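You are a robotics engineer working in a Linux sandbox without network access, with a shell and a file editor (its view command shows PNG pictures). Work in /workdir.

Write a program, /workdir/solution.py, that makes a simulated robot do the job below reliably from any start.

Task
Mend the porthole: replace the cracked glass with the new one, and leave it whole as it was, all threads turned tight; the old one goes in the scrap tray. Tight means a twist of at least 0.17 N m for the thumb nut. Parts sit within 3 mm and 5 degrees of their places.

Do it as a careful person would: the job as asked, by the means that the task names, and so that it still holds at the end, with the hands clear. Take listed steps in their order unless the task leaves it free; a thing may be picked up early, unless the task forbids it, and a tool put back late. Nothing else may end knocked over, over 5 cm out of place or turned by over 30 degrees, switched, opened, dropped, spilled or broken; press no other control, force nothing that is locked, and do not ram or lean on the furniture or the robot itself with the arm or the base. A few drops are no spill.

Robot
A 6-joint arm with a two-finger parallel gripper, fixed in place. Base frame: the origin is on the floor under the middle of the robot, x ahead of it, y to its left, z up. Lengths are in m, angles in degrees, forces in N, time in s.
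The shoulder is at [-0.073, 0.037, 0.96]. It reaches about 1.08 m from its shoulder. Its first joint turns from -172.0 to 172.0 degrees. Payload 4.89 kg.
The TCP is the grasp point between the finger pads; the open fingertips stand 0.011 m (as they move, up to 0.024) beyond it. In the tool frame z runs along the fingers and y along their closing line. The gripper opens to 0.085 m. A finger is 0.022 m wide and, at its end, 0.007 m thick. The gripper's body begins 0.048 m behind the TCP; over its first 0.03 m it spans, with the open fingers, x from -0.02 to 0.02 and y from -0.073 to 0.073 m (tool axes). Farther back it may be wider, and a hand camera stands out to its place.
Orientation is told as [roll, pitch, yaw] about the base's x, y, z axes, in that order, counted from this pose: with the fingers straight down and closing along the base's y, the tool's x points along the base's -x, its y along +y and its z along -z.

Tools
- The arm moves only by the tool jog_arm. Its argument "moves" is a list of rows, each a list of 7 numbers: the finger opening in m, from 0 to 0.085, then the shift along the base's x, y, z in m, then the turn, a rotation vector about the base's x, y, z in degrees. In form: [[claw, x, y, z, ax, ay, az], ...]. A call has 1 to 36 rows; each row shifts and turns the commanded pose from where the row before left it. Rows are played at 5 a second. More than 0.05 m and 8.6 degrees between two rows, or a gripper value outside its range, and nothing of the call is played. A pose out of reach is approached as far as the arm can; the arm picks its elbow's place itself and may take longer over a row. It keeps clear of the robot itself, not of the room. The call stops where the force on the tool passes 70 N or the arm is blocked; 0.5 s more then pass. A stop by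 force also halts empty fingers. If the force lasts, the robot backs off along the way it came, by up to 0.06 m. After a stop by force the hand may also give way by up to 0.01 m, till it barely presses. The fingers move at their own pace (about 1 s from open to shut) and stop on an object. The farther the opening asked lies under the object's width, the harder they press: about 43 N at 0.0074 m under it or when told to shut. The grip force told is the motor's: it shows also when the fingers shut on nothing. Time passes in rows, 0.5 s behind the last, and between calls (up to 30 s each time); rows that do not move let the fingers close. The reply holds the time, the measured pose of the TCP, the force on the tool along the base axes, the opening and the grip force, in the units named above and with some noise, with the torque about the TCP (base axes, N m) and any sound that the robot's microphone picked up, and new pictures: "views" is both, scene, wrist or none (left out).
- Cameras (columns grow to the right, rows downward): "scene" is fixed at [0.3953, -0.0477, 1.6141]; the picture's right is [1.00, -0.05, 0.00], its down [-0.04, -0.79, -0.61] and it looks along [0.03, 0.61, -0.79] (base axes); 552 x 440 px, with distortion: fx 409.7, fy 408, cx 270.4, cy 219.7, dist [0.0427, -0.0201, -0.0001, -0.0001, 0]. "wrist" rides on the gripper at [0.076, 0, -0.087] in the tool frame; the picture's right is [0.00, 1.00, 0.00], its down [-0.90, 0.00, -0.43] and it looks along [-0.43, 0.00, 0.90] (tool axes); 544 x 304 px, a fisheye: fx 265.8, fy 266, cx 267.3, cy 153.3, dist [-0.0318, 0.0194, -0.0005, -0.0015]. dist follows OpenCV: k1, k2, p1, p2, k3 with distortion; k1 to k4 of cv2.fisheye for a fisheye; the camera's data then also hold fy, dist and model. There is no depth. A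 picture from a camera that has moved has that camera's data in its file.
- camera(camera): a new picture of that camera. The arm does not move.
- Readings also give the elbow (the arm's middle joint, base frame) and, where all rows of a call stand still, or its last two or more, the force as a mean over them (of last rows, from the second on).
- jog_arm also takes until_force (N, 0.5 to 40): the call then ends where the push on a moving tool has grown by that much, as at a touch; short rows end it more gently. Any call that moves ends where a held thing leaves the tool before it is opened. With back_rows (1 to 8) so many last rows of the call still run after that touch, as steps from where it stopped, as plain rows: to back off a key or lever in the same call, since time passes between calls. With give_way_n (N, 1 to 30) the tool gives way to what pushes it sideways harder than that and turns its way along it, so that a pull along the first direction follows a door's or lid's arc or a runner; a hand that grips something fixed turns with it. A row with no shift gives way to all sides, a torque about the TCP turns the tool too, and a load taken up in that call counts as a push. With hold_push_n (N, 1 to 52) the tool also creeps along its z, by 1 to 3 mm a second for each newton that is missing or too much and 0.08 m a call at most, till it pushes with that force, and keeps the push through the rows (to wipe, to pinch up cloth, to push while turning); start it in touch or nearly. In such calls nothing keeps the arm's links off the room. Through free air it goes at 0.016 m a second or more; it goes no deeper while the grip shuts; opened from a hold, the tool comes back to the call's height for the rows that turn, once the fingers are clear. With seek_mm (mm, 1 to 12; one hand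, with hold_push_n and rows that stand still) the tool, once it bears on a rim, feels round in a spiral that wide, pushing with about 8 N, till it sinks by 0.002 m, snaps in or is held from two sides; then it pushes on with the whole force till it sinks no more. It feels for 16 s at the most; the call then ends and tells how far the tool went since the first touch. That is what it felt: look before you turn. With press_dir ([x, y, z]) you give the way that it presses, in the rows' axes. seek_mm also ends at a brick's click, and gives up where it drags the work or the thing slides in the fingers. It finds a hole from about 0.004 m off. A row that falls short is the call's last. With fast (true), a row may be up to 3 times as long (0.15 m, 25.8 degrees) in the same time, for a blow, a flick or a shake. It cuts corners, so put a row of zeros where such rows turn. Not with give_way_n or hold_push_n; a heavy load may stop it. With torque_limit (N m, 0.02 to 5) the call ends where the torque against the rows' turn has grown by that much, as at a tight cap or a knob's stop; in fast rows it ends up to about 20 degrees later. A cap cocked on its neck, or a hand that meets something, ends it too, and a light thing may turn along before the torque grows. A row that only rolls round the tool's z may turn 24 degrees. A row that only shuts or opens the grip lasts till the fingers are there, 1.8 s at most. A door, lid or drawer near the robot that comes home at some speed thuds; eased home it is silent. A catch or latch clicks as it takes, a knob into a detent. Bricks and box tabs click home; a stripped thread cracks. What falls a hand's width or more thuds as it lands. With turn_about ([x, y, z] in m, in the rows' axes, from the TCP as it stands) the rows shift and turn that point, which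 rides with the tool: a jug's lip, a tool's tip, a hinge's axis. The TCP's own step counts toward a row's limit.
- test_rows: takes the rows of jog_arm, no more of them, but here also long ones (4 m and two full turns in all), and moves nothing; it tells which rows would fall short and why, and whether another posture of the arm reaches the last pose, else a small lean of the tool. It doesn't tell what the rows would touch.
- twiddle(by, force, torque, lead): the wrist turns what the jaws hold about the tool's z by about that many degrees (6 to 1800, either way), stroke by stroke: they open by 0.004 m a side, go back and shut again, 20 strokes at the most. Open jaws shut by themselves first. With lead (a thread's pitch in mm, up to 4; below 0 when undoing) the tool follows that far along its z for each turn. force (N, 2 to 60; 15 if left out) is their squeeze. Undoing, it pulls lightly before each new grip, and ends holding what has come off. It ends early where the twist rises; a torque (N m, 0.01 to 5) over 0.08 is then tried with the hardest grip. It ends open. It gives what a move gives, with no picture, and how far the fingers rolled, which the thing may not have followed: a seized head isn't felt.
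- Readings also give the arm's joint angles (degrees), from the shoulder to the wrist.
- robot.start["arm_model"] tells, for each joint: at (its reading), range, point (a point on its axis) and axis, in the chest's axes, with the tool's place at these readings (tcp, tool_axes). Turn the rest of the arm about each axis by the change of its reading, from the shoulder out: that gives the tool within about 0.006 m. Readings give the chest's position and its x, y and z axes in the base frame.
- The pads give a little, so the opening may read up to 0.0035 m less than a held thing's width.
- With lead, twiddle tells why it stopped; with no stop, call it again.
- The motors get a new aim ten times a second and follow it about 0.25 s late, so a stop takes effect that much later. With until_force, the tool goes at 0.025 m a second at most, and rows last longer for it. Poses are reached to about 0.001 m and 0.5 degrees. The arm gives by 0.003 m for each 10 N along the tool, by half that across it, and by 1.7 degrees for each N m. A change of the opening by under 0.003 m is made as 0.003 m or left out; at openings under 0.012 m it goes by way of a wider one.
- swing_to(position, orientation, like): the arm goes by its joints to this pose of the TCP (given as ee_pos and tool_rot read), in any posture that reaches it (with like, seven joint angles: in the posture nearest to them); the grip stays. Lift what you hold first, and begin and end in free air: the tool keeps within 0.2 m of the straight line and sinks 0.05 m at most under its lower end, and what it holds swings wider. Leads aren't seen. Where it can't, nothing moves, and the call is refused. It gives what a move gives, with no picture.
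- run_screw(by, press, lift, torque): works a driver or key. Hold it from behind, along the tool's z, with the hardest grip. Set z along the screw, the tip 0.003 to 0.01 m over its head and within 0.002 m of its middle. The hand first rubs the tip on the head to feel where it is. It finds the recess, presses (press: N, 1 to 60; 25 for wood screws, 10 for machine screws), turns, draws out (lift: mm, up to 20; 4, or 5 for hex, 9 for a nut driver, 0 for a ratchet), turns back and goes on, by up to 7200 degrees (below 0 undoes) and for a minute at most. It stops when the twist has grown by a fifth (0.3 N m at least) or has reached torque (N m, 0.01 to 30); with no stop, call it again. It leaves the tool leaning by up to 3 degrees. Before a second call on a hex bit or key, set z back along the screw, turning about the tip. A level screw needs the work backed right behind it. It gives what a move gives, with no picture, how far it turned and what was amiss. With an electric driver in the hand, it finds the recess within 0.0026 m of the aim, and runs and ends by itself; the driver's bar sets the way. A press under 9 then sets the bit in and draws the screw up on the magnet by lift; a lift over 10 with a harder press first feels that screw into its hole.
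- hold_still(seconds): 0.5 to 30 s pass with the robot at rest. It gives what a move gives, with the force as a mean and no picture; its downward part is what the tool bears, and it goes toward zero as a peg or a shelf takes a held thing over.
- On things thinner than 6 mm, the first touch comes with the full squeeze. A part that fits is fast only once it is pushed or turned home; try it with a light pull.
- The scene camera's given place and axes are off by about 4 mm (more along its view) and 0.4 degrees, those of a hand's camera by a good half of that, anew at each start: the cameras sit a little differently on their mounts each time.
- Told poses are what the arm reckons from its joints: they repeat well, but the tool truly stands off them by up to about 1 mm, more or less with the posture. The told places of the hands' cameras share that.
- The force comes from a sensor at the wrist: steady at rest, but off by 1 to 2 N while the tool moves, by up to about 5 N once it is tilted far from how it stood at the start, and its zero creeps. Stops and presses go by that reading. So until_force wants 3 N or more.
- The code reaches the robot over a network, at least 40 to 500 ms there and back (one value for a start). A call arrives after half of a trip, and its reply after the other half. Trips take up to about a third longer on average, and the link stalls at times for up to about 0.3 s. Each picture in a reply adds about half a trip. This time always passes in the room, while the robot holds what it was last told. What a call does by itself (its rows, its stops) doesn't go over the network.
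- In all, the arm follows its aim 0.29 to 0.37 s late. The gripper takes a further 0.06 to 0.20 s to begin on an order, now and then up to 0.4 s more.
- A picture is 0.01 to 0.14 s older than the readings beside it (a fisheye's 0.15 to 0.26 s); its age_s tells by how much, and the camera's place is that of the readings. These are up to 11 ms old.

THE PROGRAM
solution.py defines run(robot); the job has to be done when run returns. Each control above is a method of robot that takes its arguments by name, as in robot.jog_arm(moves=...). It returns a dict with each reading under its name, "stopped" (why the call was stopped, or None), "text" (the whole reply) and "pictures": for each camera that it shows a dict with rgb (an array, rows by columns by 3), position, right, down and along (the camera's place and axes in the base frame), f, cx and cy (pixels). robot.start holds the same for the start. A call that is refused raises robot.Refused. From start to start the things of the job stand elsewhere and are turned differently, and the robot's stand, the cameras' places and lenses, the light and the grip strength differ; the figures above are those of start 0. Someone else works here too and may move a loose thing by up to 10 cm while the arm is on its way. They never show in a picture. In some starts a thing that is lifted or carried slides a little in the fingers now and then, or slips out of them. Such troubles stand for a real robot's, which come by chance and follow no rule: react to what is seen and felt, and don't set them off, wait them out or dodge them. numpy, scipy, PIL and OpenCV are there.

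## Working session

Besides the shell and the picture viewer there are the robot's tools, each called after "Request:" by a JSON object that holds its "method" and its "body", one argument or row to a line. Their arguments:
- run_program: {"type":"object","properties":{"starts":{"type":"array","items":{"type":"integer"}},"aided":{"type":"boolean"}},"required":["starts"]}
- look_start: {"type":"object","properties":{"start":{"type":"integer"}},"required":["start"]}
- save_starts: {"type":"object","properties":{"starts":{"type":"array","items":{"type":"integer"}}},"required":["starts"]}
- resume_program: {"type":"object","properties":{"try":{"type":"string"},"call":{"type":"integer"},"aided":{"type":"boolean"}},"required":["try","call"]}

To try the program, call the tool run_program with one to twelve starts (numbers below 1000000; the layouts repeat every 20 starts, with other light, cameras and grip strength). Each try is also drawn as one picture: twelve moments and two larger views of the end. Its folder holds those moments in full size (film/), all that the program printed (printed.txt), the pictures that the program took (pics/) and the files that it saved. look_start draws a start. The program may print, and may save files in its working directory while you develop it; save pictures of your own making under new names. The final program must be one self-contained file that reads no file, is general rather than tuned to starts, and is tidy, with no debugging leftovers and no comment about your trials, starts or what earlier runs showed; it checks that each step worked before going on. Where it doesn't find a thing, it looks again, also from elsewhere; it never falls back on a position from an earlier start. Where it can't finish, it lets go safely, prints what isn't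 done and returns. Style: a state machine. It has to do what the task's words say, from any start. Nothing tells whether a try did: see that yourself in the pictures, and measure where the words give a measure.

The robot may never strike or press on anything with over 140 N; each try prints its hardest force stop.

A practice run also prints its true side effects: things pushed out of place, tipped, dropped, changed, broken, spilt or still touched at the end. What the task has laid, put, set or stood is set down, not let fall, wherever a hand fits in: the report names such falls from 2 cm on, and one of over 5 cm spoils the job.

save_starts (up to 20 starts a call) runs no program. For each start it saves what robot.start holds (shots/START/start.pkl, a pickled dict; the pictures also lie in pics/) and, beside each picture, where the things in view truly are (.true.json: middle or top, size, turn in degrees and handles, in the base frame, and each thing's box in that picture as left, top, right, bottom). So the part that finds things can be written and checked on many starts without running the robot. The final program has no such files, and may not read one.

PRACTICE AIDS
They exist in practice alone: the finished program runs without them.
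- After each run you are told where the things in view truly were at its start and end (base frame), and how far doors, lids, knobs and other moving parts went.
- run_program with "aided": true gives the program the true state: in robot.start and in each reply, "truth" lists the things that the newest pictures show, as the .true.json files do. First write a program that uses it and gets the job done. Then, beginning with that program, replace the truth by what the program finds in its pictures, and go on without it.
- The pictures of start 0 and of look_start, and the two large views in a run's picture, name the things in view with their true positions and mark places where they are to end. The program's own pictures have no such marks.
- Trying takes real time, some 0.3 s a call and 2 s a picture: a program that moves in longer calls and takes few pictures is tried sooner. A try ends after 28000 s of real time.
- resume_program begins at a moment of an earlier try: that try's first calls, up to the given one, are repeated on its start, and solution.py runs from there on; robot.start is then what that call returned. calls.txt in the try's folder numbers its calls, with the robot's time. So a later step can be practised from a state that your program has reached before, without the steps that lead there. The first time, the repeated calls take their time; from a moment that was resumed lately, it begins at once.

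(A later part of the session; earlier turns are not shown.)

```bash
cd /workdir && cat src/e_hand.py
```

```text
# ---------------------------------------------------------------------------------------------
# Handling the parts
# ---------------------------------------------------------------------------------------------
GAP = 0.007             # how far a carried part keeps above what is under it
DRAG = 0.025            # how far a part is drawn when the fingers have no room round it
NUT_LEAN = (-25, 65)    # how far the hand can be pitched near the table, for its camera and body


def lean_of(grip):
    """By how much a part is pitched in the hand."""
    return np.degrees(np.arctan2(grip[0, 2], grip[2, 2]))


def righting_pitch(grip):
    """The hand's pitch that stands the held part upright, or else on its rim, and the tilt left."""
    for rest in (0, 90, -90):
        wanted = wrap(rest - lean_of(grip))
        pitch = np.clip(wanted, *NUT_LEAN)
        if abs(wanted - pitch) <= 12:
            return pitch, abs(rest)
    return 0.0, 180


class Handler:
    """Takes, carries and sets down one part at a time."""

    def __init__(self, arm, bench):
        self.arm, self.bench = arm, bench
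        self.held = None
        self.grip = None        # pose of the held part in the hand

    def surroundings(self, part):
        bench = self.bench
        return bench.relief(part, *([bench.gasket] if part is bench.bezel else []))

    def choose(self, options, part, margin=0.004, openings=None):
        """Of (cost, hand pose) pairs, the pose that is cheapest, clear of things and in reach.
        Failed attempts at the part bring in an element of chance."""
        relief = self.surroundings(part)
        points = np.vstack([hand_points(gap) for gap in openings or (part.opening, part.width)])
        ranked = []
        for cost, hand in options:
            twist = abs(wrap(yaw_of(hand) - self.arm.heading(hand[:3, 3])))
            filled = apply(hand, points)
            clearance = min(relief.clearance(filled),
                            self.bench.headroom(filled[points[:, 2] > 0.045]).min())
            if twist < (WRIST_LIMIT if tilt_of(hand) < 25 else 125) and clearance > -0.001:
                cost += (twist / 150) ** 2 + 400 * max(0.0, margin - clearance)
                ranked.append((cost + part.attempts * RANDOM.random(), hand))
        for _, hand in sorted(ranked, key=lambda entry: entry[0])[:12]:
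            if self.arm.reaches(raised(hand, 0.06), hand):
                return hand
        raise Cramped("the hand finds no room for the %s" % part.name)

    def grasps(self, part):
        """The ways to take a loose part, with their costs."""
        if isinstance(part, Nut) and tilt_of(part.where) > 1:
            return self.tumbled_grasps(part)
        spins = range(0, 360, 120 if part.folds else 15)
        hands = [part.where @ pose(yaw=spin) @ pose(part.grip, flip)
                 for spin in spins for flip in ((0, 180) if part.folds else (0,))]
        facing = yaw_of(part.where if part.folds else self.bench.frame.where)
        return [(abs(wrap(yaw_of(hand) - facing)) / 200, hand) for hand in hands]

    @staticmethod
    def tumbled_grasps(nut):
        """The ways to take a nut across its rim. Those are cheapest from which it can be set down
        nearest to upright; the others only serve to bring it into the open."""
        options = []
        for spin in range(0, 360, 15):
            closing = (nut.where @ pose(yaw=spin))[:3, 1]
            if abs(closing[2]) > 0.55:
                continue
            level = pose(apply(nut.where, nut.waist * UP), bearing(closing) - 90, 0,
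                         np.degrees(np.arcsin(closing[2])))
            for pitch in (-15, 0, 15, 30, 45, 60):
                for depth in (0.019, 0.0215, 0.024):
                    hand = level @ pose(pitch=pitch) @ pose(depth * UP)
                    grip = np.linalg.inv(hand) @ nut.where
                    back, rest = righting_pitch(grip)
                    left = abs(wrap(lean_of(grip) + back)) - rest
                    options.append((rest / 20 + (tilt_of(hand) + abs(back)) / 100
                                    + abs(left) / 20 + 60 * depth, hand))
        return options

    def take(self, part):
        """Closes the fingers on a part that has just been looked at, and lifts it."""
        arm = self.arm
        try:
            if part.attempts % 3 == 2 and not part.fitted:
                raise Cramped("the %s cannot be taken where it lies" % part.name)
            hand = part.where @ pose(part.grip) if part.fitted else self.choose(
                self.grasps(part), part, 0.002 if isinstance(part, Nut) else 0.004)
        except Cramped:
            self.drag(part)
            raise
        finally:
            part.attempts += 1
        arm.opening, part.fitted = part.opening, False
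        arm.move(*self.bench.travel(hand @ pose(0.028 * UP)))
        if arm.feel(hand, 6, 0.003) and np.linalg.norm((hand - arm.hand)[:3, 3]) > 0.002:
            raise Mishap("the fingers met something on their way to the %s" % part.name)
        grip = np.linalg.inv(arm.hand) @ part.where
        grip[1, 3] -= apply(grip, part.waist * UP)[1]
        arm.set_fingers(part.squeeze)
        if not -0.0045 < arm.width - part.width < 0.002:
            raise Mishap("the fingers did not close on the %s" % part.name)
        self.held, self.grip = part, grip
        self.lift()
        part.attempts = 0

    def drag(self, part):
        """Draws a part towards the open, with the shut fingertips pressing lightly on its top."""
        arm, relief = self.arm, self.surroundings(part)
        corners = apply(part.where, part.corners)
        top = corners[corners[:, 2] > corners[:, 2].max() - 0.002].mean(0)

        def crowding(way):
            ahead = corners + np.linspace(0.2, 1, 5)[:, None, None] * polar(DRAG, way)
            heights = relief.height(ahead)
            return np.maximum(heights - ahead[..., 2], 0).mean() + 0.1 * heights.mean()

        way = min(RANDOM.uniform(0, 360, 12), key=crowding)
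        options = [(100 * shift, pose(top + polar(shift, way, finger_reach(0)), yaw))
                   for shift in (0, 0.004, 0.008) for yaw in range(0, 360, 20)]
        hand = self.choose(options, part, 0.002, (0.0,))
        arm.opening = 0.0
        arm.move(*self.bench.travel(raised(hand, 0.012)))
        if arm.feel(raised(hand, -0.006), 4, 0.001):
            arm.feel(pose(polar(DRAG, way)) @ arm.aim, 7, 0.003)
        arm.move(raised(arm.aim, 0.02))

    def clear_height(self, hand, relief):
        """The height of the hand, at that place and turn, at which it and its part are clear."""
        part, where = self.held, hand @ self.grip
        corners = apply(where, part.corners) - part.belly * UP
        points = apply(hand, hand_points(part.width + 0.01))
        ground = relief.highest(apply(where, part.waist * UP), part.radius + 0.008)
        rise = max(ground - corners[:, 2].min(), -relief.clearance(points),
                   -self.bench.headroom(np.vstack([corners, points])).min())
        return hand[2, 3] + rise + GAP

    def lift(self):
        """Raises the held part clear of what it rested on, or off the studs."""
        arm, part = self.arm, self.held
        rise = self.clear_height(arm.aim, self.surroundings(part)) - arm.aim[2, 3]
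        if arm.feel(raised(arm.aim, max(rise, GAP)), 9, 0.003):
            self.release()
            raise Mishap("the %s does not come free" % part.name)

    def carry(self, goal):
        """Carries the held part low over the things on the table, till it is just above the goal."""
        arm, relief = self.arm, self.surroundings(self.held)
        turn, lean = arm.turn_to(goal), abs(tilt_of(goal) - tilt_of(arm.aim))
        count = int(max(apart(arm.aim, goal) / 0.012, (abs(turn) + lean) / 7)) + 1
        path = [arm.aim, *between(arm.aim, goal, turn, count)]
        heights = np.pad([self.clear_height(hand, relief) for hand in path], 1, "edge")
        heights = np.max([heights[:-2], heights[1:-1], heights[2:]], axis=0)
        path = [raised(hand, height - hand[2, 3]) for hand, height in zip(path, heights)]
        if arm.play(arm.rows(path, 0.016), until_force=7 + lean / 20):
            raise Mishap("the %s met something on its way" % self.held.name)
        arm.trim_aim()
        self.check_held()

    def check_held(self):
        if self.arm.width < self.held.width - 0.0045:
            raise Dropped("the %s is no longer between the fingers" % self.held.name)

    def lower(self, goal, beyond):
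        """Lowers the held part till it bears on something. Tells how far above the goal that is."""
        self.arm.feel(raised(goal, -beyond), 4, 0.0015)
        self.check_held()
        return self.arm.hand[2, 3] - goal[2, 3]

    def part_with(self):
        """Notes that the held part is out of the hand, somewhere near where it was held."""
        if self.held is not None:
            self.held.where = self.arm.hand @ self.grip
        self.held = None

    def release(self):
        """Opens the fingers a little and draws them straight back."""
        arm = self.arm
        opening = min(WIDE, arm.width + 0.012) if self.held is None else self.held.opening
        self.part_with()
        arm.set_fingers(opening)
        arm.move(arm.aim @ pose(0.035 * UP), step=0.015)

    def resting(self, place, yaw, pitch):
        """The hand's pose at which the held part rests on the level of a place."""
        hand = pose(yaw=yaw, pitch=pitch)
        where = hand @ self.grip
        hand[:2, 3] = place[:2] - apply(where, self.held.waist * UP)[:2]
        hand[2, 3] = place[2] - apply(where, self.held.corners)[:, 2].min()
        return hand

    def set_down(self, goal):
        self.carry(goal)
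        self.lower(goal, 0.006)
        self.release()

    def park(self):
        """Sets the held part down on the bare table, upright if one turn of the hand can do that."""
        arm, part = self.arm, self.held
        part.where = arm.hand @ self.grip
        pitch, rest = righting_pitch(self.grip)
        spots = self.bench.free_spots(part, max(part.radius + 0.018, 0.034))
        spots = spots[:120:8] if abs(pitch) < 30 else spots[::1 + len(spots) // 40]
        relief, points = self.surroundings(part), hand_points(part.opening)
        options = []
        for spot in spots:
            for turn in range(-180, 180, 20):
                yaw = yaw_of(arm.aim) + turn
                hand, opposite = (self.resting(spot, yaw + half, pitch) for half in (0, 180))
                twist = abs(wrap(yaw - arm.heading(spot)))
                if rest and (abs(twist - 90) > 25 or relief.clearance(apply(opposite, points)) < 0):
                    continue
                options.append((8 * apart(hand, arm.aim) + abs(turn) / 250, hand))
        self.set_down(self.choose(options, part, 0.001))

    def sight_grip(self, view):
        """Measures how the part sits in the fingers, in which it may have slid."""
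        part, own = self.held, [view.in_hand()]
        near = refine(part.marks, self.grip, own, GRIPPED / 4)
        freedom = GRIPPED * ((1, 1, 0.05, 1, 0.05, 1) if isinstance(part, Nut) else 1)
        far = search(part.marks, scattered(self.grip[None], 3000, 1.5 * freedom), own, freedom)[0]
        self.grip = (far if far[1] > near[1] + 0.18 else near)[0]

    def seat_hand(self, seat, yaw):
        """The hand's pose that brings the held part to a seat; at that yaw if the part is round."""
        if self.held.folds:
            return seat @ np.linalg.inv(self.grip)
        hand = pose(yaw=yaw, pitch=-lean_of(self.grip))
        hand[:3, 3] = seat[:3, 3] - (hand @ self.grip)[:3, 3]
        return hand

    def insert(self, seat, tolerance, yaw):
        """Brings the held part to a seat, given in the frame's axes, and lowers it home. Tells
        how far above the seat it came to rest."""
        arm, frame, part = self.arm, self.bench.frame, self.held
        goal = self.seat_hand(frame.where @ seat, yaw)
        for _ in range(3):
            self.carry(goal)
            view, before = arm.look(), goal
            self.sight_grip(view)
            if not self.bench.follow(frame, [view], least=0.002):
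                raise Mishap("the frame is not where it was")
            goal = self.seat_hand(frame.where @ seat, yaw)
            if np.abs(goal - before)[:3, 3].max() < 0.003:
                break
        above = arm.aim[2, 3] - goal[2, 3]
        for shift in [np.zeros(3)] + [polar(0.0013, angle) for angle in (0, 180, 60, 240, 120, 300)]:
            aim = pose(shift) @ goal
            arm.move(raised(aim, above), step=0.004)
            height = self.lower(aim, 0.005)
            if height < tolerance:
                return height
            above = height + 0.003
            arm.move(raised(arm.aim, 0.003), step=0.004)
        raise Mishap("the %s does not go home" % part.name)
```

```bash
cd /workdir && cat src/b_things.py; cat dev.py ed.py; ls runs | tail -50 | tr '\n' ' '
```

```text
# ---------------------------------------------------------------------------------------------
# The things of the job. Each has its origin in the middle of its underside. Its marks are what
# the cameras look for; its blocks are convex lumps that the hand has to keep clear of.
# ---------------------------------------------------------------------------------------------
TABLE = 0.74
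STUD_CIRCLE = 0.047
STUD_TOP = 0.069
LUG = (STUD_CIRCLE, 0, 0)


def drum(radius, low, high, centre=(0, 0, 0)):
    return np.array([polar(radius, angle, z) + centre
                     for z in (low, high) for angle in range(0, 360, 30)])


def around(times, *blocks):
    return [apply(pose(yaw=360 * i / times), block) for block in blocks for i in range(times)]


def hoop(inner, outer, height):
    return around(12, np.array([polar(radius, angle, z) for radius in (inner, outer)
                                for angle in (-16, 16) for z in (0, height)]))


def glass_rim(z, side):
    """The near half of the upper rim shines, and so does the far half of the lower one, which
    refraction lifts to half height."""
    marks = ring(RIDGE, 0.0254, z, 40)
    marks[:, 6:9] = marks[:, 9:12] = side * 0.98 * marks[:, :3] * (1, 1, 0) / 0.0254 + 0.19 * UP
    return marks


class Thing:
    """Something on the table. It looks the same in as many turns about z as it has folds."""
    belly = 0.0     # depth of what may cling to its underside

    def __init__(self, name):
        self.name = name
        self.where = None


class Frame(Thing):
    folds = 1
    marks = np.vstack([ring(EDGE, 0.0706, 0.0288, 72), ring(BRASS, 0.063, 0.028, 18),
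                       repeated(4, line(EDGE, (0.0845, -0.07, 0.0184), (0.0845, 0.07, 0.0184), 16),
                                ring(WOOD, 0.009, 0.02, 3, centre=(0.068, 0.068, 0)))])
    blocks = [box((-0.085, 0.085), (-0.085, 0.085), (0, 0.02)), drum(0.072, 0, 0.028),
              *hoop(0.027, 0.031, 0.032), *around(3, drum(0.003, 0, STUD_TOP, LUG))]
    assembled = np.vstack([marks, ring(EDGE, 0.0076, 0.076, 12),
                           repeated(3, ring(HOLE, 0.0033, 0.074, 10, centre=LUG))])


class Tray(Thing):
    folds = 2
    floor = 0.004
    marks = repeated(2, line(EDGE, (0.06, -0.05, 0.031), (0.06, 0.05, 0.031), 12),
                     line(EDGE, (-0.045, 0.065, 0.031), (0.045, 0.065, 0.031), 12),
                     ring(RED, 0.047, 0.02, 8, span=(0, 180)))
    blocks = [box((-0.06, 0.06), (-0.065, 0.065), (0, floor)),
              *around(2, box((0.056, 0.06), (-0.065, 0.065), (0, 0.032)),
                      box((-0.06, 0.06), (0.061, 0.065), (0, 0.032)))]


class Board(Thing):
    folds = 4
    marks = repeated(4, line(EDGE, (0.115, -0.105, 0.009), (0.115, 0.105, 0.009), 12),
                     line(EDGE, (0.109, -0.1, 0.009), (0.109, 0.1, 0.009), 11),
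                     line(GREY, (0.097, -0.1, 0.01), (0.097, 0.1, 0.01), 5))
    blocks = [box((-0.115, 0.115), (-0.115, 0.115), (0, 0.01))]


class Part(Thing):
    """A part of the porthole. It is taken across its width with the TCP at grip, and belongs at
    seat in the axes of its holder. While it is fitted there, it goes where the holder goes."""
    folds = 0       # a round part has none
    waist = 0.005   # height of its middle
    steepest = 50   # the most that it may lean when it lies loose
    sure = 0.6      # agreement at which a find needs no second opinion
    core = np.zeros((0, 3))     # points well inside it, where nothing else can be

    def __init__(self, name, holder, seat, fitted=True):
        super().__init__(name)
        self.holder, self.seat, self.fitted = holder, seat, fitted
        self.corners = np.vstack(self.blocks)
        self.attempts = 0       # how often in a row it could not be taken


class Nut(Part):
    radius, width, opening, squeeze, grip = 0.0125, 0.0245, 0.036, 0.016, (0, 0, 0.031)
    waist, steepest = 0.0095, 180
    marks = np.vstack([ring(EDGE, 0.0121, 0.014, 24, wall=True), ring(HOLE, 0.0031, 0.014, 12),
                       ring(BRASS, 0.008, 0.014, 8), ring(BRASS, 0.0122, waist, 8, face=0),
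                       ring(EDGE, 0.0121, 0.0055, 24, face=-1, wall=True),
                       ring(EDGE, 0.0068, 0, 12, face=-1), ring(HOLE, 0.003, 0, 12, face=-1),
                       ring(BRASS, 0.0095, 0.005, 8, face=-1)])
    blocks = [drum(0.0125, 0.005, 0.014), drum(0.007, 0, 0.005)]
    core = ring(BRASS, 0.0075, waist, 8)[:, :3]


class Guard(Part):
    radius, width, opening, squeeze, grip = 0.056, 0.0157, 0.030, 0.006, (0, 0, 0.037)
    folds = 3
    marks = np.vstack([ring(EDGE, 0.0077, 0.02, 12), ring(GREY, 0.004, 0.02, 4),
                       repeated(3, ring(EDGE, 0.0089, 0.004, 12, centre=LUG, span=(-155, 155)),
                                ring(HOLE, 0.0033, 0.004, 6, centre=LUG),
                                ring(GREY, 0.006, 0.004, 5, centre=LUG),
                                line(GREY, (0.012, 0, 0.012), (0.036, 0, 0.004), 3))])
    blocks = [drum(0.008, 0.006, 0.02),
              *around(3, drum(0.009, 0, 0.004, LUG),
                      box((0.008, 0.024), (-0.002, 0.002), (0.008, 0.013)),
                      box((0.024, 0.04), (-0.002, 0.002), (0.003, 0.008)))]


class Bezel(Part):
    radius, width, opening, squeeze, grip = 0.056, 0.060, 0.072, 0.050, (0.002, 0, 0.021)
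    folds = 3
    belly = 0.008
    marks = np.vstack([ring(EDGE, 0.0199, 0.009, 30), ring(BRASS, 0.025, 0.009, 12),
                       repeated(3, ring(EDGE, 0.0295, 0.009, 10, span=(16, 104)),
                                ring(EDGE, 0.0088, 0.009, 10, centre=LUG, span=(-130, 130)),
                                ring(HOLE, 0.0035, 0.009, 6, centre=LUG),
                                line(EDGE, (0.031, 0.0061, 0.009), (0.04, 0.0061, 0.009), 2),
                                line(EDGE, (0.031, -0.0061, 0.009), (0.04, -0.0061, 0.009), 2),
                                ring(BRASS, 0.006, 0.009, 3, centre=LUG))])
    blocks = [*hoop(0.02, 0.03, 0.009),
              *around(3, drum(0.009, 0, 0.009, LUG), box((0.03, 0.04), (-0.006, 0.006), (0, 0.009)))]


class Gasket(Part):
    radius, width, opening, squeeze, grip = 0.029, 0.058, 0.070, 0.053, (0, 0, 0.0218)
    marks = np.vstack([ring(EDGE, 0.0288, 0.008, 36, wall=True), ring(EDGE, 0.021, 0.008, 30),
                       ring(RED, 0.025, 0.008, 16)])
    blocks = hoop(0.021, 0.029, 0.008)


class Glass(Part):
    radius, width, opening, squeeze, grip = 0.026, 0.0518, 0.066, 0.043, (0, 0, 0.029)
    sure = 0.7
    marks = np.vstack([glass_rim(0.0163, 1), glass_rim(0.0075, -1)])
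    blocks = [drum(0.026, 0, 0.016)]


class Relief:
    """The heights of the table and of some things on it, on a grid of millimetres."""
    SIZE = 1600
    CORNER = np.array([-0.3, -0.5])

    def __init__(self, things):
        self.grid = np.full((self.SIZE, self.SIZE), TABLE, np.float32)
        self.blocks = [apply(thing.where, block) for thing in things if thing.where is not None
                       for block in thing.blocks]
        for block in sorted(self.blocks, key=lambda corners: corners[:, 2].max()):
            hull = cv2.convexHull(self.cells(block).astype(np.int32))
            cv2.fillConvexPoly(self.grid, hull, float(block[:, 2].max()))

    def solid(self):
        """The space that the things fill, in layers of cubes of two millimetres."""
        solid = np.zeros((50, self.SIZE // 2, self.SIZE // 2), np.uint8)
        for block in self.blocks:
            hull = cv2.convexHull(self.cells(block).astype(np.int32) // 2)
            for layer in solid[self.layers(block).min():self.layers(block).max() + 1]:
                cv2.fillConvexPoly(layer, hull, 1)
        return solid

    @staticmethod
    def layers(points):
        return np.clip((points[..., 2] - TABLE) * 500 - 0.25, 0, 49).astype(int)

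    def inside(self, points):
        cells = self.cells(points) // 2
        return self.solid[self.layers(points), cells[..., 1], cells[..., 0]] > 0

    def cells(self, points):
        return np.clip((points[..., :2] - self.CORNER) * 1000 + 0.5, 0, self.SIZE - 1).astype(int)

    def height(self, points):
        cells = self.cells(points)
        return self.grid[cells[..., 1], cells[..., 0]]

    def clearance(self, points):
        return (points[..., 2] - self.height(points)).min(-1)

    def highest(self, place, radius):
        """The greatest height within a radius of a place."""
        column, row = self.cells(place)
        reach = int(1000 * radius)
        rows, columns = np.ogrid[-reach:reach + 1, -reach:reach + 1]
        patch = self.grid[row - reach:row + reach + 1, column - reach:column + reach + 1]
        return float(patch[np.hypot(rows, columns) <= reach].max())


def placed(points, poses):
    """Up to sixty of the points, at each of many poses."""
    points = points[::1 + len(points) // 60]
    return points @ poses[:, :3, :3].transpose(0, 2, 1) + poses[:, None, :3, 3]


def strewn(centre, radius, count, leans=0.0):
    """Random poses on the table within a radius of a centre, leaning by the given angles."""
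    reach, angle = radius * np.sqrt(RANDOM.random(count)), RANDOM.uniform(0, 2 * np.pi, count)
    spins = RANDOM.uniform(0, 360, (2, count))
    poses = np.tile(pose((0, 0, TABLE)), (count, 1, 1))
    angles = np.c_[spins[0], np.broadcast_to(leans, count), spins[1]]
    poses[:, :3, :3] = Rotation.from_euler("zyz", angles, degrees=True).as_matrix()
    poses[:, :2, 3] = centre[:2] + np.c_[reach * np.cos(angle), reach * np.sin(angle)]
    return poses


def fallen(part, centre, radius, count, relief):
    """Random poses in which a part might have come to rest on the relief."""
    if isinstance(part, Nut):
        leans = RANDOM.choice([0, 0, 180, 180, 42, 90, -1, -1], count)
        leans = np.where(leans < 0, np.degrees(np.arccos(RANDOM.uniform(-1, 1, count))), leans)
    else:
        leans = np.abs(RANDOM.normal(0, 18, count)) * (RANDOM.random(count) < 0.6)
    poses = strewn(centre, radius, count, leans)
    for batch in batches(poses):
        batch[:, 2, 3] -= relief.clearance(placed(part.corners, batch))
    poses[:, 2, 3] += part.belly * RANDOM.integers(2, size=count)
    return poses
import os,pickle,glob,sys,time,numpy as np,cv2
np.set_printoptions(precision=4,suppress=True,linewidth=170)
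for f in sorted(glob.glob('/workdir/src/*.py')): exec(compile(open(f).read(),f,'exec'))
def remount(d):
    """calibrates the rigid mount for an old run from its pictures 1..5"""
    key='/workdir/v/mnt_'+d.strip('/').replace('/','_')+'.npy'
    if os.path.exists(key): return np.load(key)
    os_=[pickle.load(open(f,'rb')) for f in sorted(glob.glob(d+'/00[1-5]*.pkl'))]
    H=[pose(o['ee_pos'],*o['tool_rot'][::-1]) for o in os_]
    M0=np.linalg.inv(H[0])@told_camera(os_[0]['pictures']['wrist'])
    vs=[View(o['pictures']['wrist'],h,M0,o['width']) for o,h in zip(os_,H)]
    t=[t for t in os_[1]['truth'] if t['name']=='porthole frame'][0]; T0=pose([*t['centre'][:2],0.74],t['yaw']+90)
    def place(x):
        for v in vs: v.camera=v.hand@nudged(M0,x[:6])
        return nudged(T0,np.array([x[6],x[7],0,0,0,x[8]]))
    x=adjust(Frame.assembled,place,vs,np.r_[[.003]*3,[.006]*3,.003,.003,.03],(7,6,5,4,3,2,2,1.5,1.5))
    print('remount',d,np.round(x*1000,1),'%.2f'%agreement(Frame.assembled,place(x),vs))
    M=nudged(M0,x[:6]); np.save(key,M); return M
def load(f,mount=None):
    f=sorted(glob.glob(f))[0]
    o=pickle.load(open(f,'rb')); p=o['pictures']['wrist']
    if mount is None: mount=o['mount'] if np.shape(o.get('mount'))==(4,4) else remount(os.path.dirname(f))
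    tool=pose(o['ee_pos'],*o['tool_rot'][::-1])
    v=View(p,tool,mount,o['width']); v.truth=o.get('truth',[]); v.tool=tool; v.name=f; v.o=o; return v
def tru(v,name): return [t for t in v.truth if t['name']==name]
def draw(v,items=(),sc=2,mask=True,crop=None):
    im=cv2.resize(np.clip(v.rgb[:,:,::-1]*(110/v.rgb.mean()),0,255).astype(np.uint8),None,fx=sc,fy=sc,interpolation=cv2.INTER_CUBIC)
    if mask:
        cs,_=cv2.findContours(cv2.resize(v.clear,None,fx=sc,fy=sc).astype(np.uint8),cv2.RETR_LIST,cv2.CHAIN_APPROX_SIMPLE); cv2.drawContours(im,cs,-1,(255,255,0),1)
    for marks,T in items:
        px,n,fa=(a[0] for a in cast(marks,T[None],v))
        for p,k,f in zip(px,marks[:,12],fa):
            if f: cv2.circle(im,tuple(np.round(((p+.5)*sc-.5)*16).astype(int)),20,[(255,0,255),(0,0,255),(255,0,0),(255,255,255)][min(3,int(k))],-1,cv2.LINE_AA,4)
    if crop is not None:
        c=(v.project(np.array(crop[0],float))*sc).astype(int); h=crop[1]*sc
        im=cv2.getRectSubPix(im,(2*h,2*h),(float(c[0]),float(c[1])))
    return im
def mont(ims,cols,out='v/a.png'):
    H=max(i.shape[0] for i in ims);W=max(i.shape[1] for i in ims)
    ims=[cv2.copyMakeBorder(i,0,H-i.shape[0],0,W-i.shape[1],0) for i in ims]
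    while len(ims)%cols: ims.append(ims[0]*0)
    cv2.imwrite(out,np.vstack([np.hstack(ims[i:i+cols]) for i in range(0,len(ims),cols)]))
def tpose(t,z=None):
    c=np.array(t['centre'],float); y=t['yaw']+90
    if t['name'] in('porthole bezel','porthole guard'): c=c-polar(0.01175,y)
    if z is not None: c[2]=z
    return pose(c,y)
from scipy.optimize import least_squares
def dims(make,d0,T0,vs,sp=(.003,.003,.0005,.01,.01,.03),reaches=(4,3,2,2,1.5),ds=0.002):
    d0=np.array(d0); sp=np.r_[sp,[ds]*len(d0)]; x=np.zeros(len(sp))
    place=lambda x:(nudged(T0,x[:6]),make(*(d0+x[6:])))
    for reach in reaches:
        T,M=place(x*sp); M=np.c_[M,np.arange(len(M))]; F=[trace(M,T,v,reach) for v in vs]
        def res(x):
            T,M=place(x*sp)
            return np.r_[np.concatenate([((v.project(apply(T,M[o[:,13].astype(int),:3]))-p)*n).sum(1)*np.sqrt(s) for v,(o,p,n,s) in zip(vs,F)]),x*0.3]
        x=least_squares(res,x,loss='cauchy',f_scale=0.25*reach,max_nfev=6).x
    T,M=place(x*sp); print(vs[0].name[5:].ljust(36),np.round((x*sp)[:6]*1000,1),np.round(1000*(d0+(x*sp)[6:]),1),'%.2f'%agreement(M,T,vs)); return M,T
def sub(f,a,b,n=1):
    s=open(f).read(); assert s.count(a)>=1,(f,a); open(f,'w').write(s.replace(a,b) if n==0 else s.replace(a,b,n))
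def between_(f,a,b,new):
    s=open(f).read(); i=s.index(a); j=s.index(b,i+1); open(f,'w').write(s[:i]+new+s[j:])
A,B,C,D,E,F=['src/'+x for x in('a_vision.py','b_things.py','c_arm.py','d_find.py','e_hand.py','f_job.py')]
018_start254 018_start255 018_start256 018_start257 019_start260 019_start261 019_start262 019_start263 019_start266 019_start272 020_start280 020_start281 020_start282 020_start283 020_start286 020_start289 020_start290 020_start291 020_start292 020_start293 021_start300 021_start301 021_start302 021_start306 021_start309 021_start311 021_start312 021_start313 022_start320 022_start321 022_start322 022_start326 022_start327 022_start329 022_start330 022_start331 022_start332 022_start333 023_start340 023_start341 023_start342 023_start346 023_start347 023_start349 023_start350 023_start351 023_start352 023_start353 023_start355 023_start359 
```

```bash
cd /workdir && cat src/a_vision.py
```

```text
"""Mend the porthole: strip it, scrap the cracked glass, fit the new one, rebuild and tighten it."""
import copy
import functools

import cv2
import numpy as np
from scipy.spatial.transform import Rotation

# ---------------------------------------------------------------------------------------------
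# Poses are 4 x 4 matrices in the base frame. Lengths are in m and angles in degrees. The hand's
# pose is that of the TCP, with z pointing back from the fingers and the camera on its -x side.
# ---------------------------------------------------------------------------------------------
UP = np.array([0.0, 0.0, 1.0])
RANDOM = np.random.default_rng(0)


def pose(place=(0, 0, 0), yaw=0.0, pitch=0.0, roll=0.0):
    matrix = np.eye(4)
    matrix[:3, :3] = Rotation.from_euler("xyz", [roll, pitch, yaw], degrees=True).as_matrix()
    matrix[:3, 3] = place
    return matrix


def nudged(matrix, step):
    """The pose shifted by step[:3] and turned about its own origin by the vector step[3:] (rad)."""
    result = matrix.copy()
    result[:3, 3] += step[:3]
    result[:3, :3] = Rotation.from_rotvec(step[3:]).as_matrix() @ matrix[:3, :3]
    return result


def apply(matrix, points):
    return np.asarray(points, float) @ matrix[:3, :3].T + matrix[:3, 3]


def yaw_of(matrix):
    return np.degrees(np.arctan2(matrix[1, 0] - matrix[0, 1], matrix[0, 0] + matrix[1, 1]))


def tilt_of(matrix):
    return np.degrees(np.arccos(np.clip(matrix[2, 2], -1, 1)))


def wrap(angle, period=360.0):
    return (angle + period / 2) % period - period / 2


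def apart(first, second):
    """Level distance between the origins of two poses."""
    return np.linalg.norm(first[:2, 3] - second[:2, 3])


def polar(radius, angle, z=0.0):
    return np.array([radius * np.cos(np.radians(angle)), radius * np.sin(np.radians(angle)), z])


def finger_reach(opening):
    """How far the fingertips stand beyond the TCP."""
    return np.sqrt(0.0575 ** 2 - (opening / 2 - 0.0055) ** 2) - 0.033


# ---------------------------------------------------------------------------------------------
# Pictures
# ---------------------------------------------------------------------------------------------
EDGE, HOLE, RIDGE, BRASS, GREY, RED, WOOD, GREEN = range(8)
HUES = {  # log(R / G) and log(G / B), with their spreads
    BRASS: (0.25, 0.92, 0.17, 0.30),
    GREY: (0.0, 0.06, 0.12, 0.16),
    RED: (0.90, 0.17, 0.32, 0.25),
    WOOD: (0.33, 0.32, 0.16, 0.18),
    GREEN: (-0.33, 0.24, 0.19, 0.20),
}
EDGE_LEVEL = 0.06
RIDGE_LEVEL = 0.04


def blur(image, sigma):
    return cv2.GaussianBlur(image, (0, 0), sigma)


def sample(image, pixels):
    """Interpolated values of an image at a two-dimensional array of pixel positions."""
    return cv2.remap(image, pixels.astype(np.float32), None, cv2.INTER_LINEAR)


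def box(xs, ys, zs):
    return np.array([(x, y, z) for x in xs for y in ys for z in zs], float)


def finger_blocks(opening):
    """The corners of six-sided blocks that make up the fingers, in the hand's axes."""
    tip, inner = -finger_reach(opening), opening / 2
    sections = [((0.011, inner + 0.0005, inner + 0.007, tip),
                 (0.011, inner + 0.0005, inner + 0.007, tip + 0.038)),
                ((0.008, inner + 0.004, inner + 0.007, tip + 0.012),
                 (0.010, inner + 0.004, inner + 0.017, tip + 0.034)),
                ((0.014, inner + 0.001, inner + 0.024, tip + 0.037),
                 (0.016, inner / 2 + 0.008, inner + 0.026, tip + 0.068))]
    return [np.vstack([box((-half, half), (side * near, side * far), (z,))
                       for half, near, far, z in ends]) for ends in sections for side in (1, -1)]


def told_camera(picture):
    camera = np.eye(4)
    camera[:3] = np.array([picture[key] for key in ("right", "down", "along", "position")]).T
    return camera


class View:
    """A picture with its camera, and the cues in it that shapes are matched against. The wrist
    camera is placed by the hand's pose and its mount on the hand."""

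    def __init__(self, picture, hand=None, mount=None, opening=None):
        self.lens, self.hand = picture, hand
        self.camera = told_camera(picture) if hand is None else hand @ mount
        self.rgb = picture["rgb"].astype(np.float32)
        self.clear = self.unhidden(opening)
        self.cues = self.extract_cues()
        self.blurred = {}

    @property
    def eye(self):
        return self.camera[:3, 3]

    def in_hand(self):
        """The same view, reckoned in the hand's axes."""
        view = copy.copy(self)
        view.camera = np.linalg.inv(self.hand) @ self.camera
        return view

    def against(self, earlier):
        """The same view with only those cues that an earlier view from the same place lacks."""
        now, then = (np.log(blur(view.rgb, 1) + 10) for view in (self, earlier))
        window = cv2.createHanningWindow(self.clear.shape[::-1], cv2.CV_32F) * self.clear
        shift = cv2.phaseCorrelate(blur(then[..., 0], 1), blur(now[..., 0], 1), window ** 2)[0]
        then = sample(then, np.dstack(np.indices(self.clear.shape)[::-1]) - np.clip(shift, -5, 5))
        then += np.median(now - then, axis=(0, 1))
        near = np.ones((4, 4), np.uint8)
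        excess = np.maximum(now - cv2.dilate(then, near), cv2.erode(then, near) - now).max(2)
        changed = cv2.dilate(np.clip(blur(excess.clip(0), 1) / 0.05 - 0.4, 0, 1), np.ones((7, 7)))
        view = copy.copy(self)
        view.cues, view.blurred = self.cues.copy(), {}
        view.cues[:RIDGE + 1] *= changed[..., None]
        return view

    def share(self, kind, points):
        """How much of a hue shows at the points; NaN where they are hidden."""
        pixels = self.project(points).reshape(-1, points.shape[-2], 2)
        shares = sample(self.cues[kind], pixels)[..., 0]
        return np.where(sample(self.clear, pixels) > 0.99, shares, np.nan).reshape(points.shape[:-1])

    def project(self, points):
        kind = points.dtype
        local = (points - self.eye.astype(kind)) @ self.camera[:3, :3].astype(kind)
        x, y, z = local[..., 0], local[..., 1], local[..., 2]
        k = [float(value) for value in self.lens["dist"]]
        if self.lens["model"] == "fisheye":
            radius = np.sqrt(x * x + y * y) + 1e-9
            angle = np.minimum(np.arctan2(radius, z), 1.5)
            a2 = angle * angle
            scale = angle * (1 + a2 * (k[0] + a2 * (k[1] + a2 * (k[2] + a2 * k[3])))) / radius
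        else:
            z = np.maximum(z, 1e-3)
            r2 = np.minimum((x * x + y * y) / (z * z), 1.0)
            scale = (1 + r2 * (k[0] + r2 * k[1])) / z
        return np.stack([self.lens["cx"] + self.lens["f"] * scale * x,
                         self.lens["cy"] + self.lens["fy"] * scale * y], -1)

    def unhidden(self, opening):
        """1 where the picture shows the room; 0 on the fingers, the border and the black corners."""
        clear = np.zeros(self.rgb.shape[:2], np.uint8)
        clear[3:-3, 3:-3] = 1
        if self.hand is not None:
            rows, columns = np.indices(clear.shape)
            clear[np.hypot(columns - self.lens["cx"], rows - self.lens["cy"]) > 260] = 0
            for block in finger_blocks(opening):
                corners = apply(self.hand, block)
                between = (corners[:, None] + corners[None]).reshape(-1, 3) / 2
                hull = cv2.convexHull(np.round(self.project(between)).astype(np.int32))
                cv2.fillConvexPoly(clear, hull, 0)
            clear = cv2.erode(clear, np.ones((5, 5), np.uint8))
        return clear.astype(np.float32)

    def extract_cues(self):
        """Two maps for each kind of cue: a vector for the three kinds of line, a share for hues."""
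        smooth = blur(self.rgb, 0.8)
        light = blur(self.rgb.mean(2), 6) + 15
        dy, dx = np.gradient(smooth, axis=(0, 1))
        cues = np.zeros((len(HUES) + 3,) + light.shape + (2,), np.float32)

        def directed(size, first, second):
            return np.dstack([first, second]) * (size / (np.hypot(first, second) + 1e-6))[..., None]

        cues[EDGE] = directed(np.sqrt((dx * dx + dy * dy).mean(2)) / (EDGE_LEVEL * light),
                              (dx * dx - dy * dy).sum(2), (2 * dx * dy).sum(2))
        cues[HOLE] = np.dstack([dx[..., 0], dy[..., 0]]) / (2 * EDGE_LEVEL * light[..., None])
        wy, wx = np.gradient(smooth.mean(2))
        (xy, xx), yy = np.gradient(wx), np.gradient(wy)[0]
        crest = np.maximum(np.hypot(xx - yy, 2 * xy) - xx - yy, 0) / 2
        cues[RIDGE] = directed(crest / (RIDGE_LEVEL * light), yy - xx, -2 * xy)
        level = np.log(smooth + 3)
        warm, yellow = level[..., 0] - level[..., 1], level[..., 1] - level[..., 2]
        for kind, (u, v, du, dv) in HUES.items():
            # Brass that mirrors brass has the same hue, only deeper.
            depth = np.clip(yellow / v, 1, 2) if kind == BRASS else 1
            distance = ((warm / depth - u) / du) ** 2 + ((yellow / depth - v) / dv) ** 2
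            cues[kind, ..., 0] = 1 / (1 + (distance / 2) ** 2)
        return cues

    def spread(self, sigma):
        """The cues, levelled and spread over sigma pixels, as one flat table."""
        if sigma not in self.blurred:
            maps = self.cues.copy()
            for kind in (EDGE, HOLE, RIDGE):
                size = np.linalg.norm(maps[kind], axis=2, keepdims=True)
                wide = blur(maps[kind] * size / (0.5 + size ** 2), sigma) * (1 + sigma)
                maps[kind] = wide / (0.6 + np.linalg.norm(wide, axis=2, keepdims=True))
            for kind in HUES:
                maps[kind] = blur(maps[kind], sigma * 0.6)
            self.blurred[sigma] = maps.reshape(-1, 2).astype(np.float16)
        return self.blurred[sigma]


# ---------------------------------------------------------------------------------------------
# Shapes. A shape is a table of marks: place, tangent, the normals of two faces (the mark shows
# when either is turned to the camera) and the kind of cue that is expected there.
# ---------------------------------------------------------------------------------------------
def ring(kind, radius, z, count, face=1, wall=False, centre=(0, 0, 0), span=(0, 360)):
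    marks = []
    for angle in span[0] + (np.arange(count) + 0.5) * (span[1] - span[0]) / count:
        out = polar(1, angle)
        sides = [face * UP if face else out, out if wall or not face else face * UP]
        marks.append([*(polar(radius, angle, z) + centre), *polar(face or 1, angle + 90),
                      *sides[0], *sides[1], kind])
    return np.array(marks)


def line(kind, start, end, count):
    start, end = np.array(start, float), np.array(end, float)
    way = (end - start) / np.linalg.norm(end - start)
    return np.array([[*(start + (end - start) * (i + 0.5) / count), *way, *UP, *UP, kind]
                     for i in range(count)])


def repeated(times, *tables):
    """The marks, copied evenly round the z axis."""
    marks = np.vstack(tables)
    copies = []
    for i in range(times):
        vectors = marks[:, :12].reshape(-1, 4, 3) @ pose(yaw=360 * i / times)[:3, :3].T
        copies.append(np.c_[vectors.reshape(-1, 12), marks[:, 12]])
    return np.vstack(copies)


def cast(marks, poses, view):
    """For each pose and mark: its pixel, the normal of its line there, and whether it faces us."""
    turns, places = poses[:, :3, :3], poses[:, None, :3, 3]
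    marks = marks.astype(poses.dtype)
    points = marks[:, :3] @ turns.transpose(0, 2, 1) + places
    pixels = view.project(points)
    ahead = view.project(points + 0.001 * marks[:, 3:6] @ turns.transpose(0, 2, 1)) - pixels
    normals = ahead[..., ::-1] * np.array([-1, 1], poses.dtype)
    normals /= np.sqrt((normals ** 2).sum(-1, keepdims=True)) + 1e-9
    sight = (view.eye.astype(poses.dtype) - places) @ turns - marks[:, :3]
    facing = np.maximum((sight * marks[:, 6:9]).sum(-1), (sight * marks[:, 9:12]).sum(-1))
    return pixels, normals, facing > 0.15 * np.sqrt((sight ** 2).sum(-1))


def probes(kinds, normals):
    """What the two maps of a cue are multiplied by, for lines with these normals."""
    c, s = normals[..., 0], normals[..., 1]
    first = np.where(kinds == HOLE, c, np.where(kinds > RIDGE, 1, c * c - s * s))
    return first, np.where(kinds == HOLE, s, 2 * c * s)


def batches(poses):
    return np.array_split(poses, 1 + len(poses) // 2000)


def rough_match(marks, poses, views, sigma):
    """How well the shape suits the blurred cues of the views, for many poses at once."""
    kinds = marks[:, 12].astype(int)
    groups = np.c_[kinds <= RIDGE, kinds > RIDGE].astype(np.float32)
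    total, count = np.zeros((2, len(poses), 2), np.float32)
    for view in views:
        height, width = view.clear.shape
        pixels, normals, facing = cast(marks, poses.astype(np.float32), view)
        index = (np.clip(pixels[..., 1] + 0.5, 0, height - 1).astype(int) * width
                 + np.clip(pixels[..., 0] + 0.5, 0, width - 1).astype(int))
        cue = view.spread(sigma)[index + kinds * height * width]
        first, second = probes(kinds, normals)
        clear = view.clear.ravel()[index] * facing
        total += (clear * (cue[..., 0] * first + cue[..., 1] * second)) @ groups
        count += (0.4 * facing + 0.6 * clear) @ groups
    lines, hues = (total / (count + 1)).T
    return (lines + 0.15) * (hues + 0.15) if groups[:, 1].any() else lines


def trace(marks, where, view, reach):
    """Looks across each line mark for its line. Gives the marks, line points, normals, strengths."""
    marks = marks[marks[:, 12] <= RIDGE]
    pixels, normals, facing = (array[0] for array in cast(marks, where[None], view))
    shown = facing & (sample(view.clear, pixels[None])[0] > 0.99)
    marks, pixels, normals = marks[shown], pixels[shown], normals[shown]
    offsets = np.arange(-reach - 1, reach + 1.01, 0.5)
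    profile = np.zeros((len(marks), len(offsets)))
    for kind in np.unique(marks[:, 12]).astype(int):
        own = marks[:, 12] == kind
        cue = sample(view.cues[kind], pixels[own, None] + offsets[:, None] * normals[own, None])
        first, second = probes(kind, normals[own, None])
        across = np.maximum(cue[..., 0] * first + cue[..., 1] * second, 0)
        profile[own] = across ** 3 / ((cue ** 2).sum(-1) + 1e-6)
    before, middle, after = profile[:, :-4], profile[:, 2:-2], profile[:, 4:]
    crest = (middle >= profile[:, 1:-3]) & (middle >= profile[:, 3:-1])
    strength = crest * middle ** 2 / (0.3 + middle ** 2)
    rank = strength * middle ** 0.3 * np.exp(-0.5 * (offsets[2:-2] / reach) ** 2)
    best = (np.arange(len(marks)), rank.argmax(1))
    bend = np.maximum(2 * middle[best] - before[best] - after[best], 1e-6)
    shift = offsets[2:-2][best[1]] + np.clip((after[best] - before[best]) / (2 * bend), -0.6, 0.6)
    return marks, pixels + shift[:, None] * normals, normals, strength[best]


def adjust(marks, place, views, spreads, reaches=(3, 2, 2, 1.5, 1.5)):
    """Least-squares fit of a shape's lines. place(x) gives the pose for the unknowns x, which are
    expected to lie within their spreads of zero; it may also move the cameras."""
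    x = np.zeros(len(spreads))
    for reach in reaches:
        found = [trace(marks, place(x * spreads), view, reach) for view in views]

        def misses(x):
            where = place(x * spreads)
            return np.concatenate([((view.project(apply(where, own[:, :3])) - points) * normals).sum(1)
                                   for view, (own, points, normals, _) in zip(views, found)])

        miss = misses(x)
        slopes = np.array([misses(x + step) - miss for step in 0.01 * np.eye(len(x))]).T / 0.01
        strengths = np.concatenate([entry[3] for entry in found])
        step = np.zeros(len(x))
        for _ in range(4):
            weights = strengths / (1 + ((miss + slopes @ step) / (0.4 * reach)) ** 2) ** 2
            step = -np.linalg.solve(slopes.T @ (slopes * weights[:, None]) + np.eye(len(x)),
                                    slopes.T @ (miss * weights) + x)
        x += step
    return x * spreads


def hue_shares(marks, where, views):
    """For each mark of hue that shows in a view, how well its hue is borne out."""
    shares = []
    for view in views:
        facing = cast(marks, where[None], view)[2][0]
        for kind in HUES:
            points = apply(where, marks[facing & (marks[:, 12] == kind), :3])
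            if len(points):
                shares.extend(view.share(kind, points))
    return [share for share in shares if not np.isnan(share)]


def agreement(marks, where, views):
    """The share of the shape's lines that the views bear out at this pose, lessened where its
    hues are wrong or little of it shows."""
    lines = []
    for view in views:
        own, points, _, strength = trace(marks, where, view, 2)
        miss = np.linalg.norm(view.project(apply(where, own[:, :3])) - points, axis=1)
        lines.extend(strength / (1 + miss ** 4))
    enough = 0.2 * (marks[:, 12] <= RIDGE).sum() * min(len(views), 2)
    hues = hue_shares(marks, where, views) or [1.0]
    return sum(lines) / max(len(lines), enough) * min(1.0, np.mean(hues) / 0.6)


# How far a first guess may be off: shifts along, then turns about, x, y and z.
FREE = np.array([0.004, 0.004, 0.004, 0.14, 0.14, 0.14])
LEVEL = np.array([0.004, 0.004, 1e-5, 1e-4, 1e-4, 0.06])
UPRIGHT = np.array([0.004, 0.004, 0.008, 1e-4, 1e-4, 0.06])
GRIPPED = np.array([0.003, 0.0006, 0.003, 0.015, 0.10, 0.04])


def refine(marks, guess, views, freedom):
    """The pose near the guess that fits best, and its agreement."""
    where = nudged(guess, adjust(marks, lambda x: nudged(guess, x), views, freedom))
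    return where, agreement(marks, where, views)


def scattered(poses, count, spreads):
    """Each pose, followed by count - 1 random neighbours of it."""
    steps = RANDOM.normal(size=(len(poses), count, 6)) * spreads
    steps *= RANDOM.choice([0.3, 1.0], size=steps.shape)
    steps[:, 0] = 0
    result = np.repeat(poses, count, axis=0)
    steps = steps.reshape(-1, 6)
    result[:, :3, 3] += steps[:, :3]
    result[:, :3, :3] = Rotation.from_rotvec(steps[:, 3:]).as_matrix() @ result[:, :3, :3]
    return result


def leading(poses, scores, count, cell):
    """The best poses, with no two of them alike in lean and in the same cell of that size."""
    poses = poses[np.argsort(-scores)[:30 * count]]
    cells = np.round(np.c_[poses[:, :3, 3] / cell, poses[:, :3, 2] / (0.2 + 20 * cell)]).astype(int)
    return poses[np.sort(np.unique(cells, axis=0, return_index=True)[1])[:count]]


def search(marks, seeds, views, freedom, prior=lambda poses: 1.0, cell=0.005):
    """Climbs from the most promising seeds to the poses that fit best, best first. The prior
    weighs poses by how plausible they are."""
    few = marks[::1 + len(marks) // 60]
    poses, scores = seeds, np.concatenate([rough_match(few, batch, views, 3) * prior(batch)
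                                           for batch in batches(seeds)])
    for sigma, keep, trials, size in ((3, 120, 30, 1.2), (3, 80, 40, 1), (2, 50, 40, 0.8),
                                      (2, 30, 50, 0.6), (1, 20, 50, 0.4), (1, 12, 60, 0.25)):
        poses = scattered(leading(poses, scores, keep, cell), trials, size * freedom)
        scores = rough_match(few if sigma == 3 else marks, poses, views, sigma) * prior(poses)
        scores = scores.reshape(-1, trials)
        poses, scores = poses[scores.argmax(1) + trials * np.arange(len(scores))], scores.max(1)
    fits = [refine(marks, guess, views, freedom) for guess in leading(poses, scores, 6, cell)]
    return sorted(fits, key=lambda fit: -fit[1])
```

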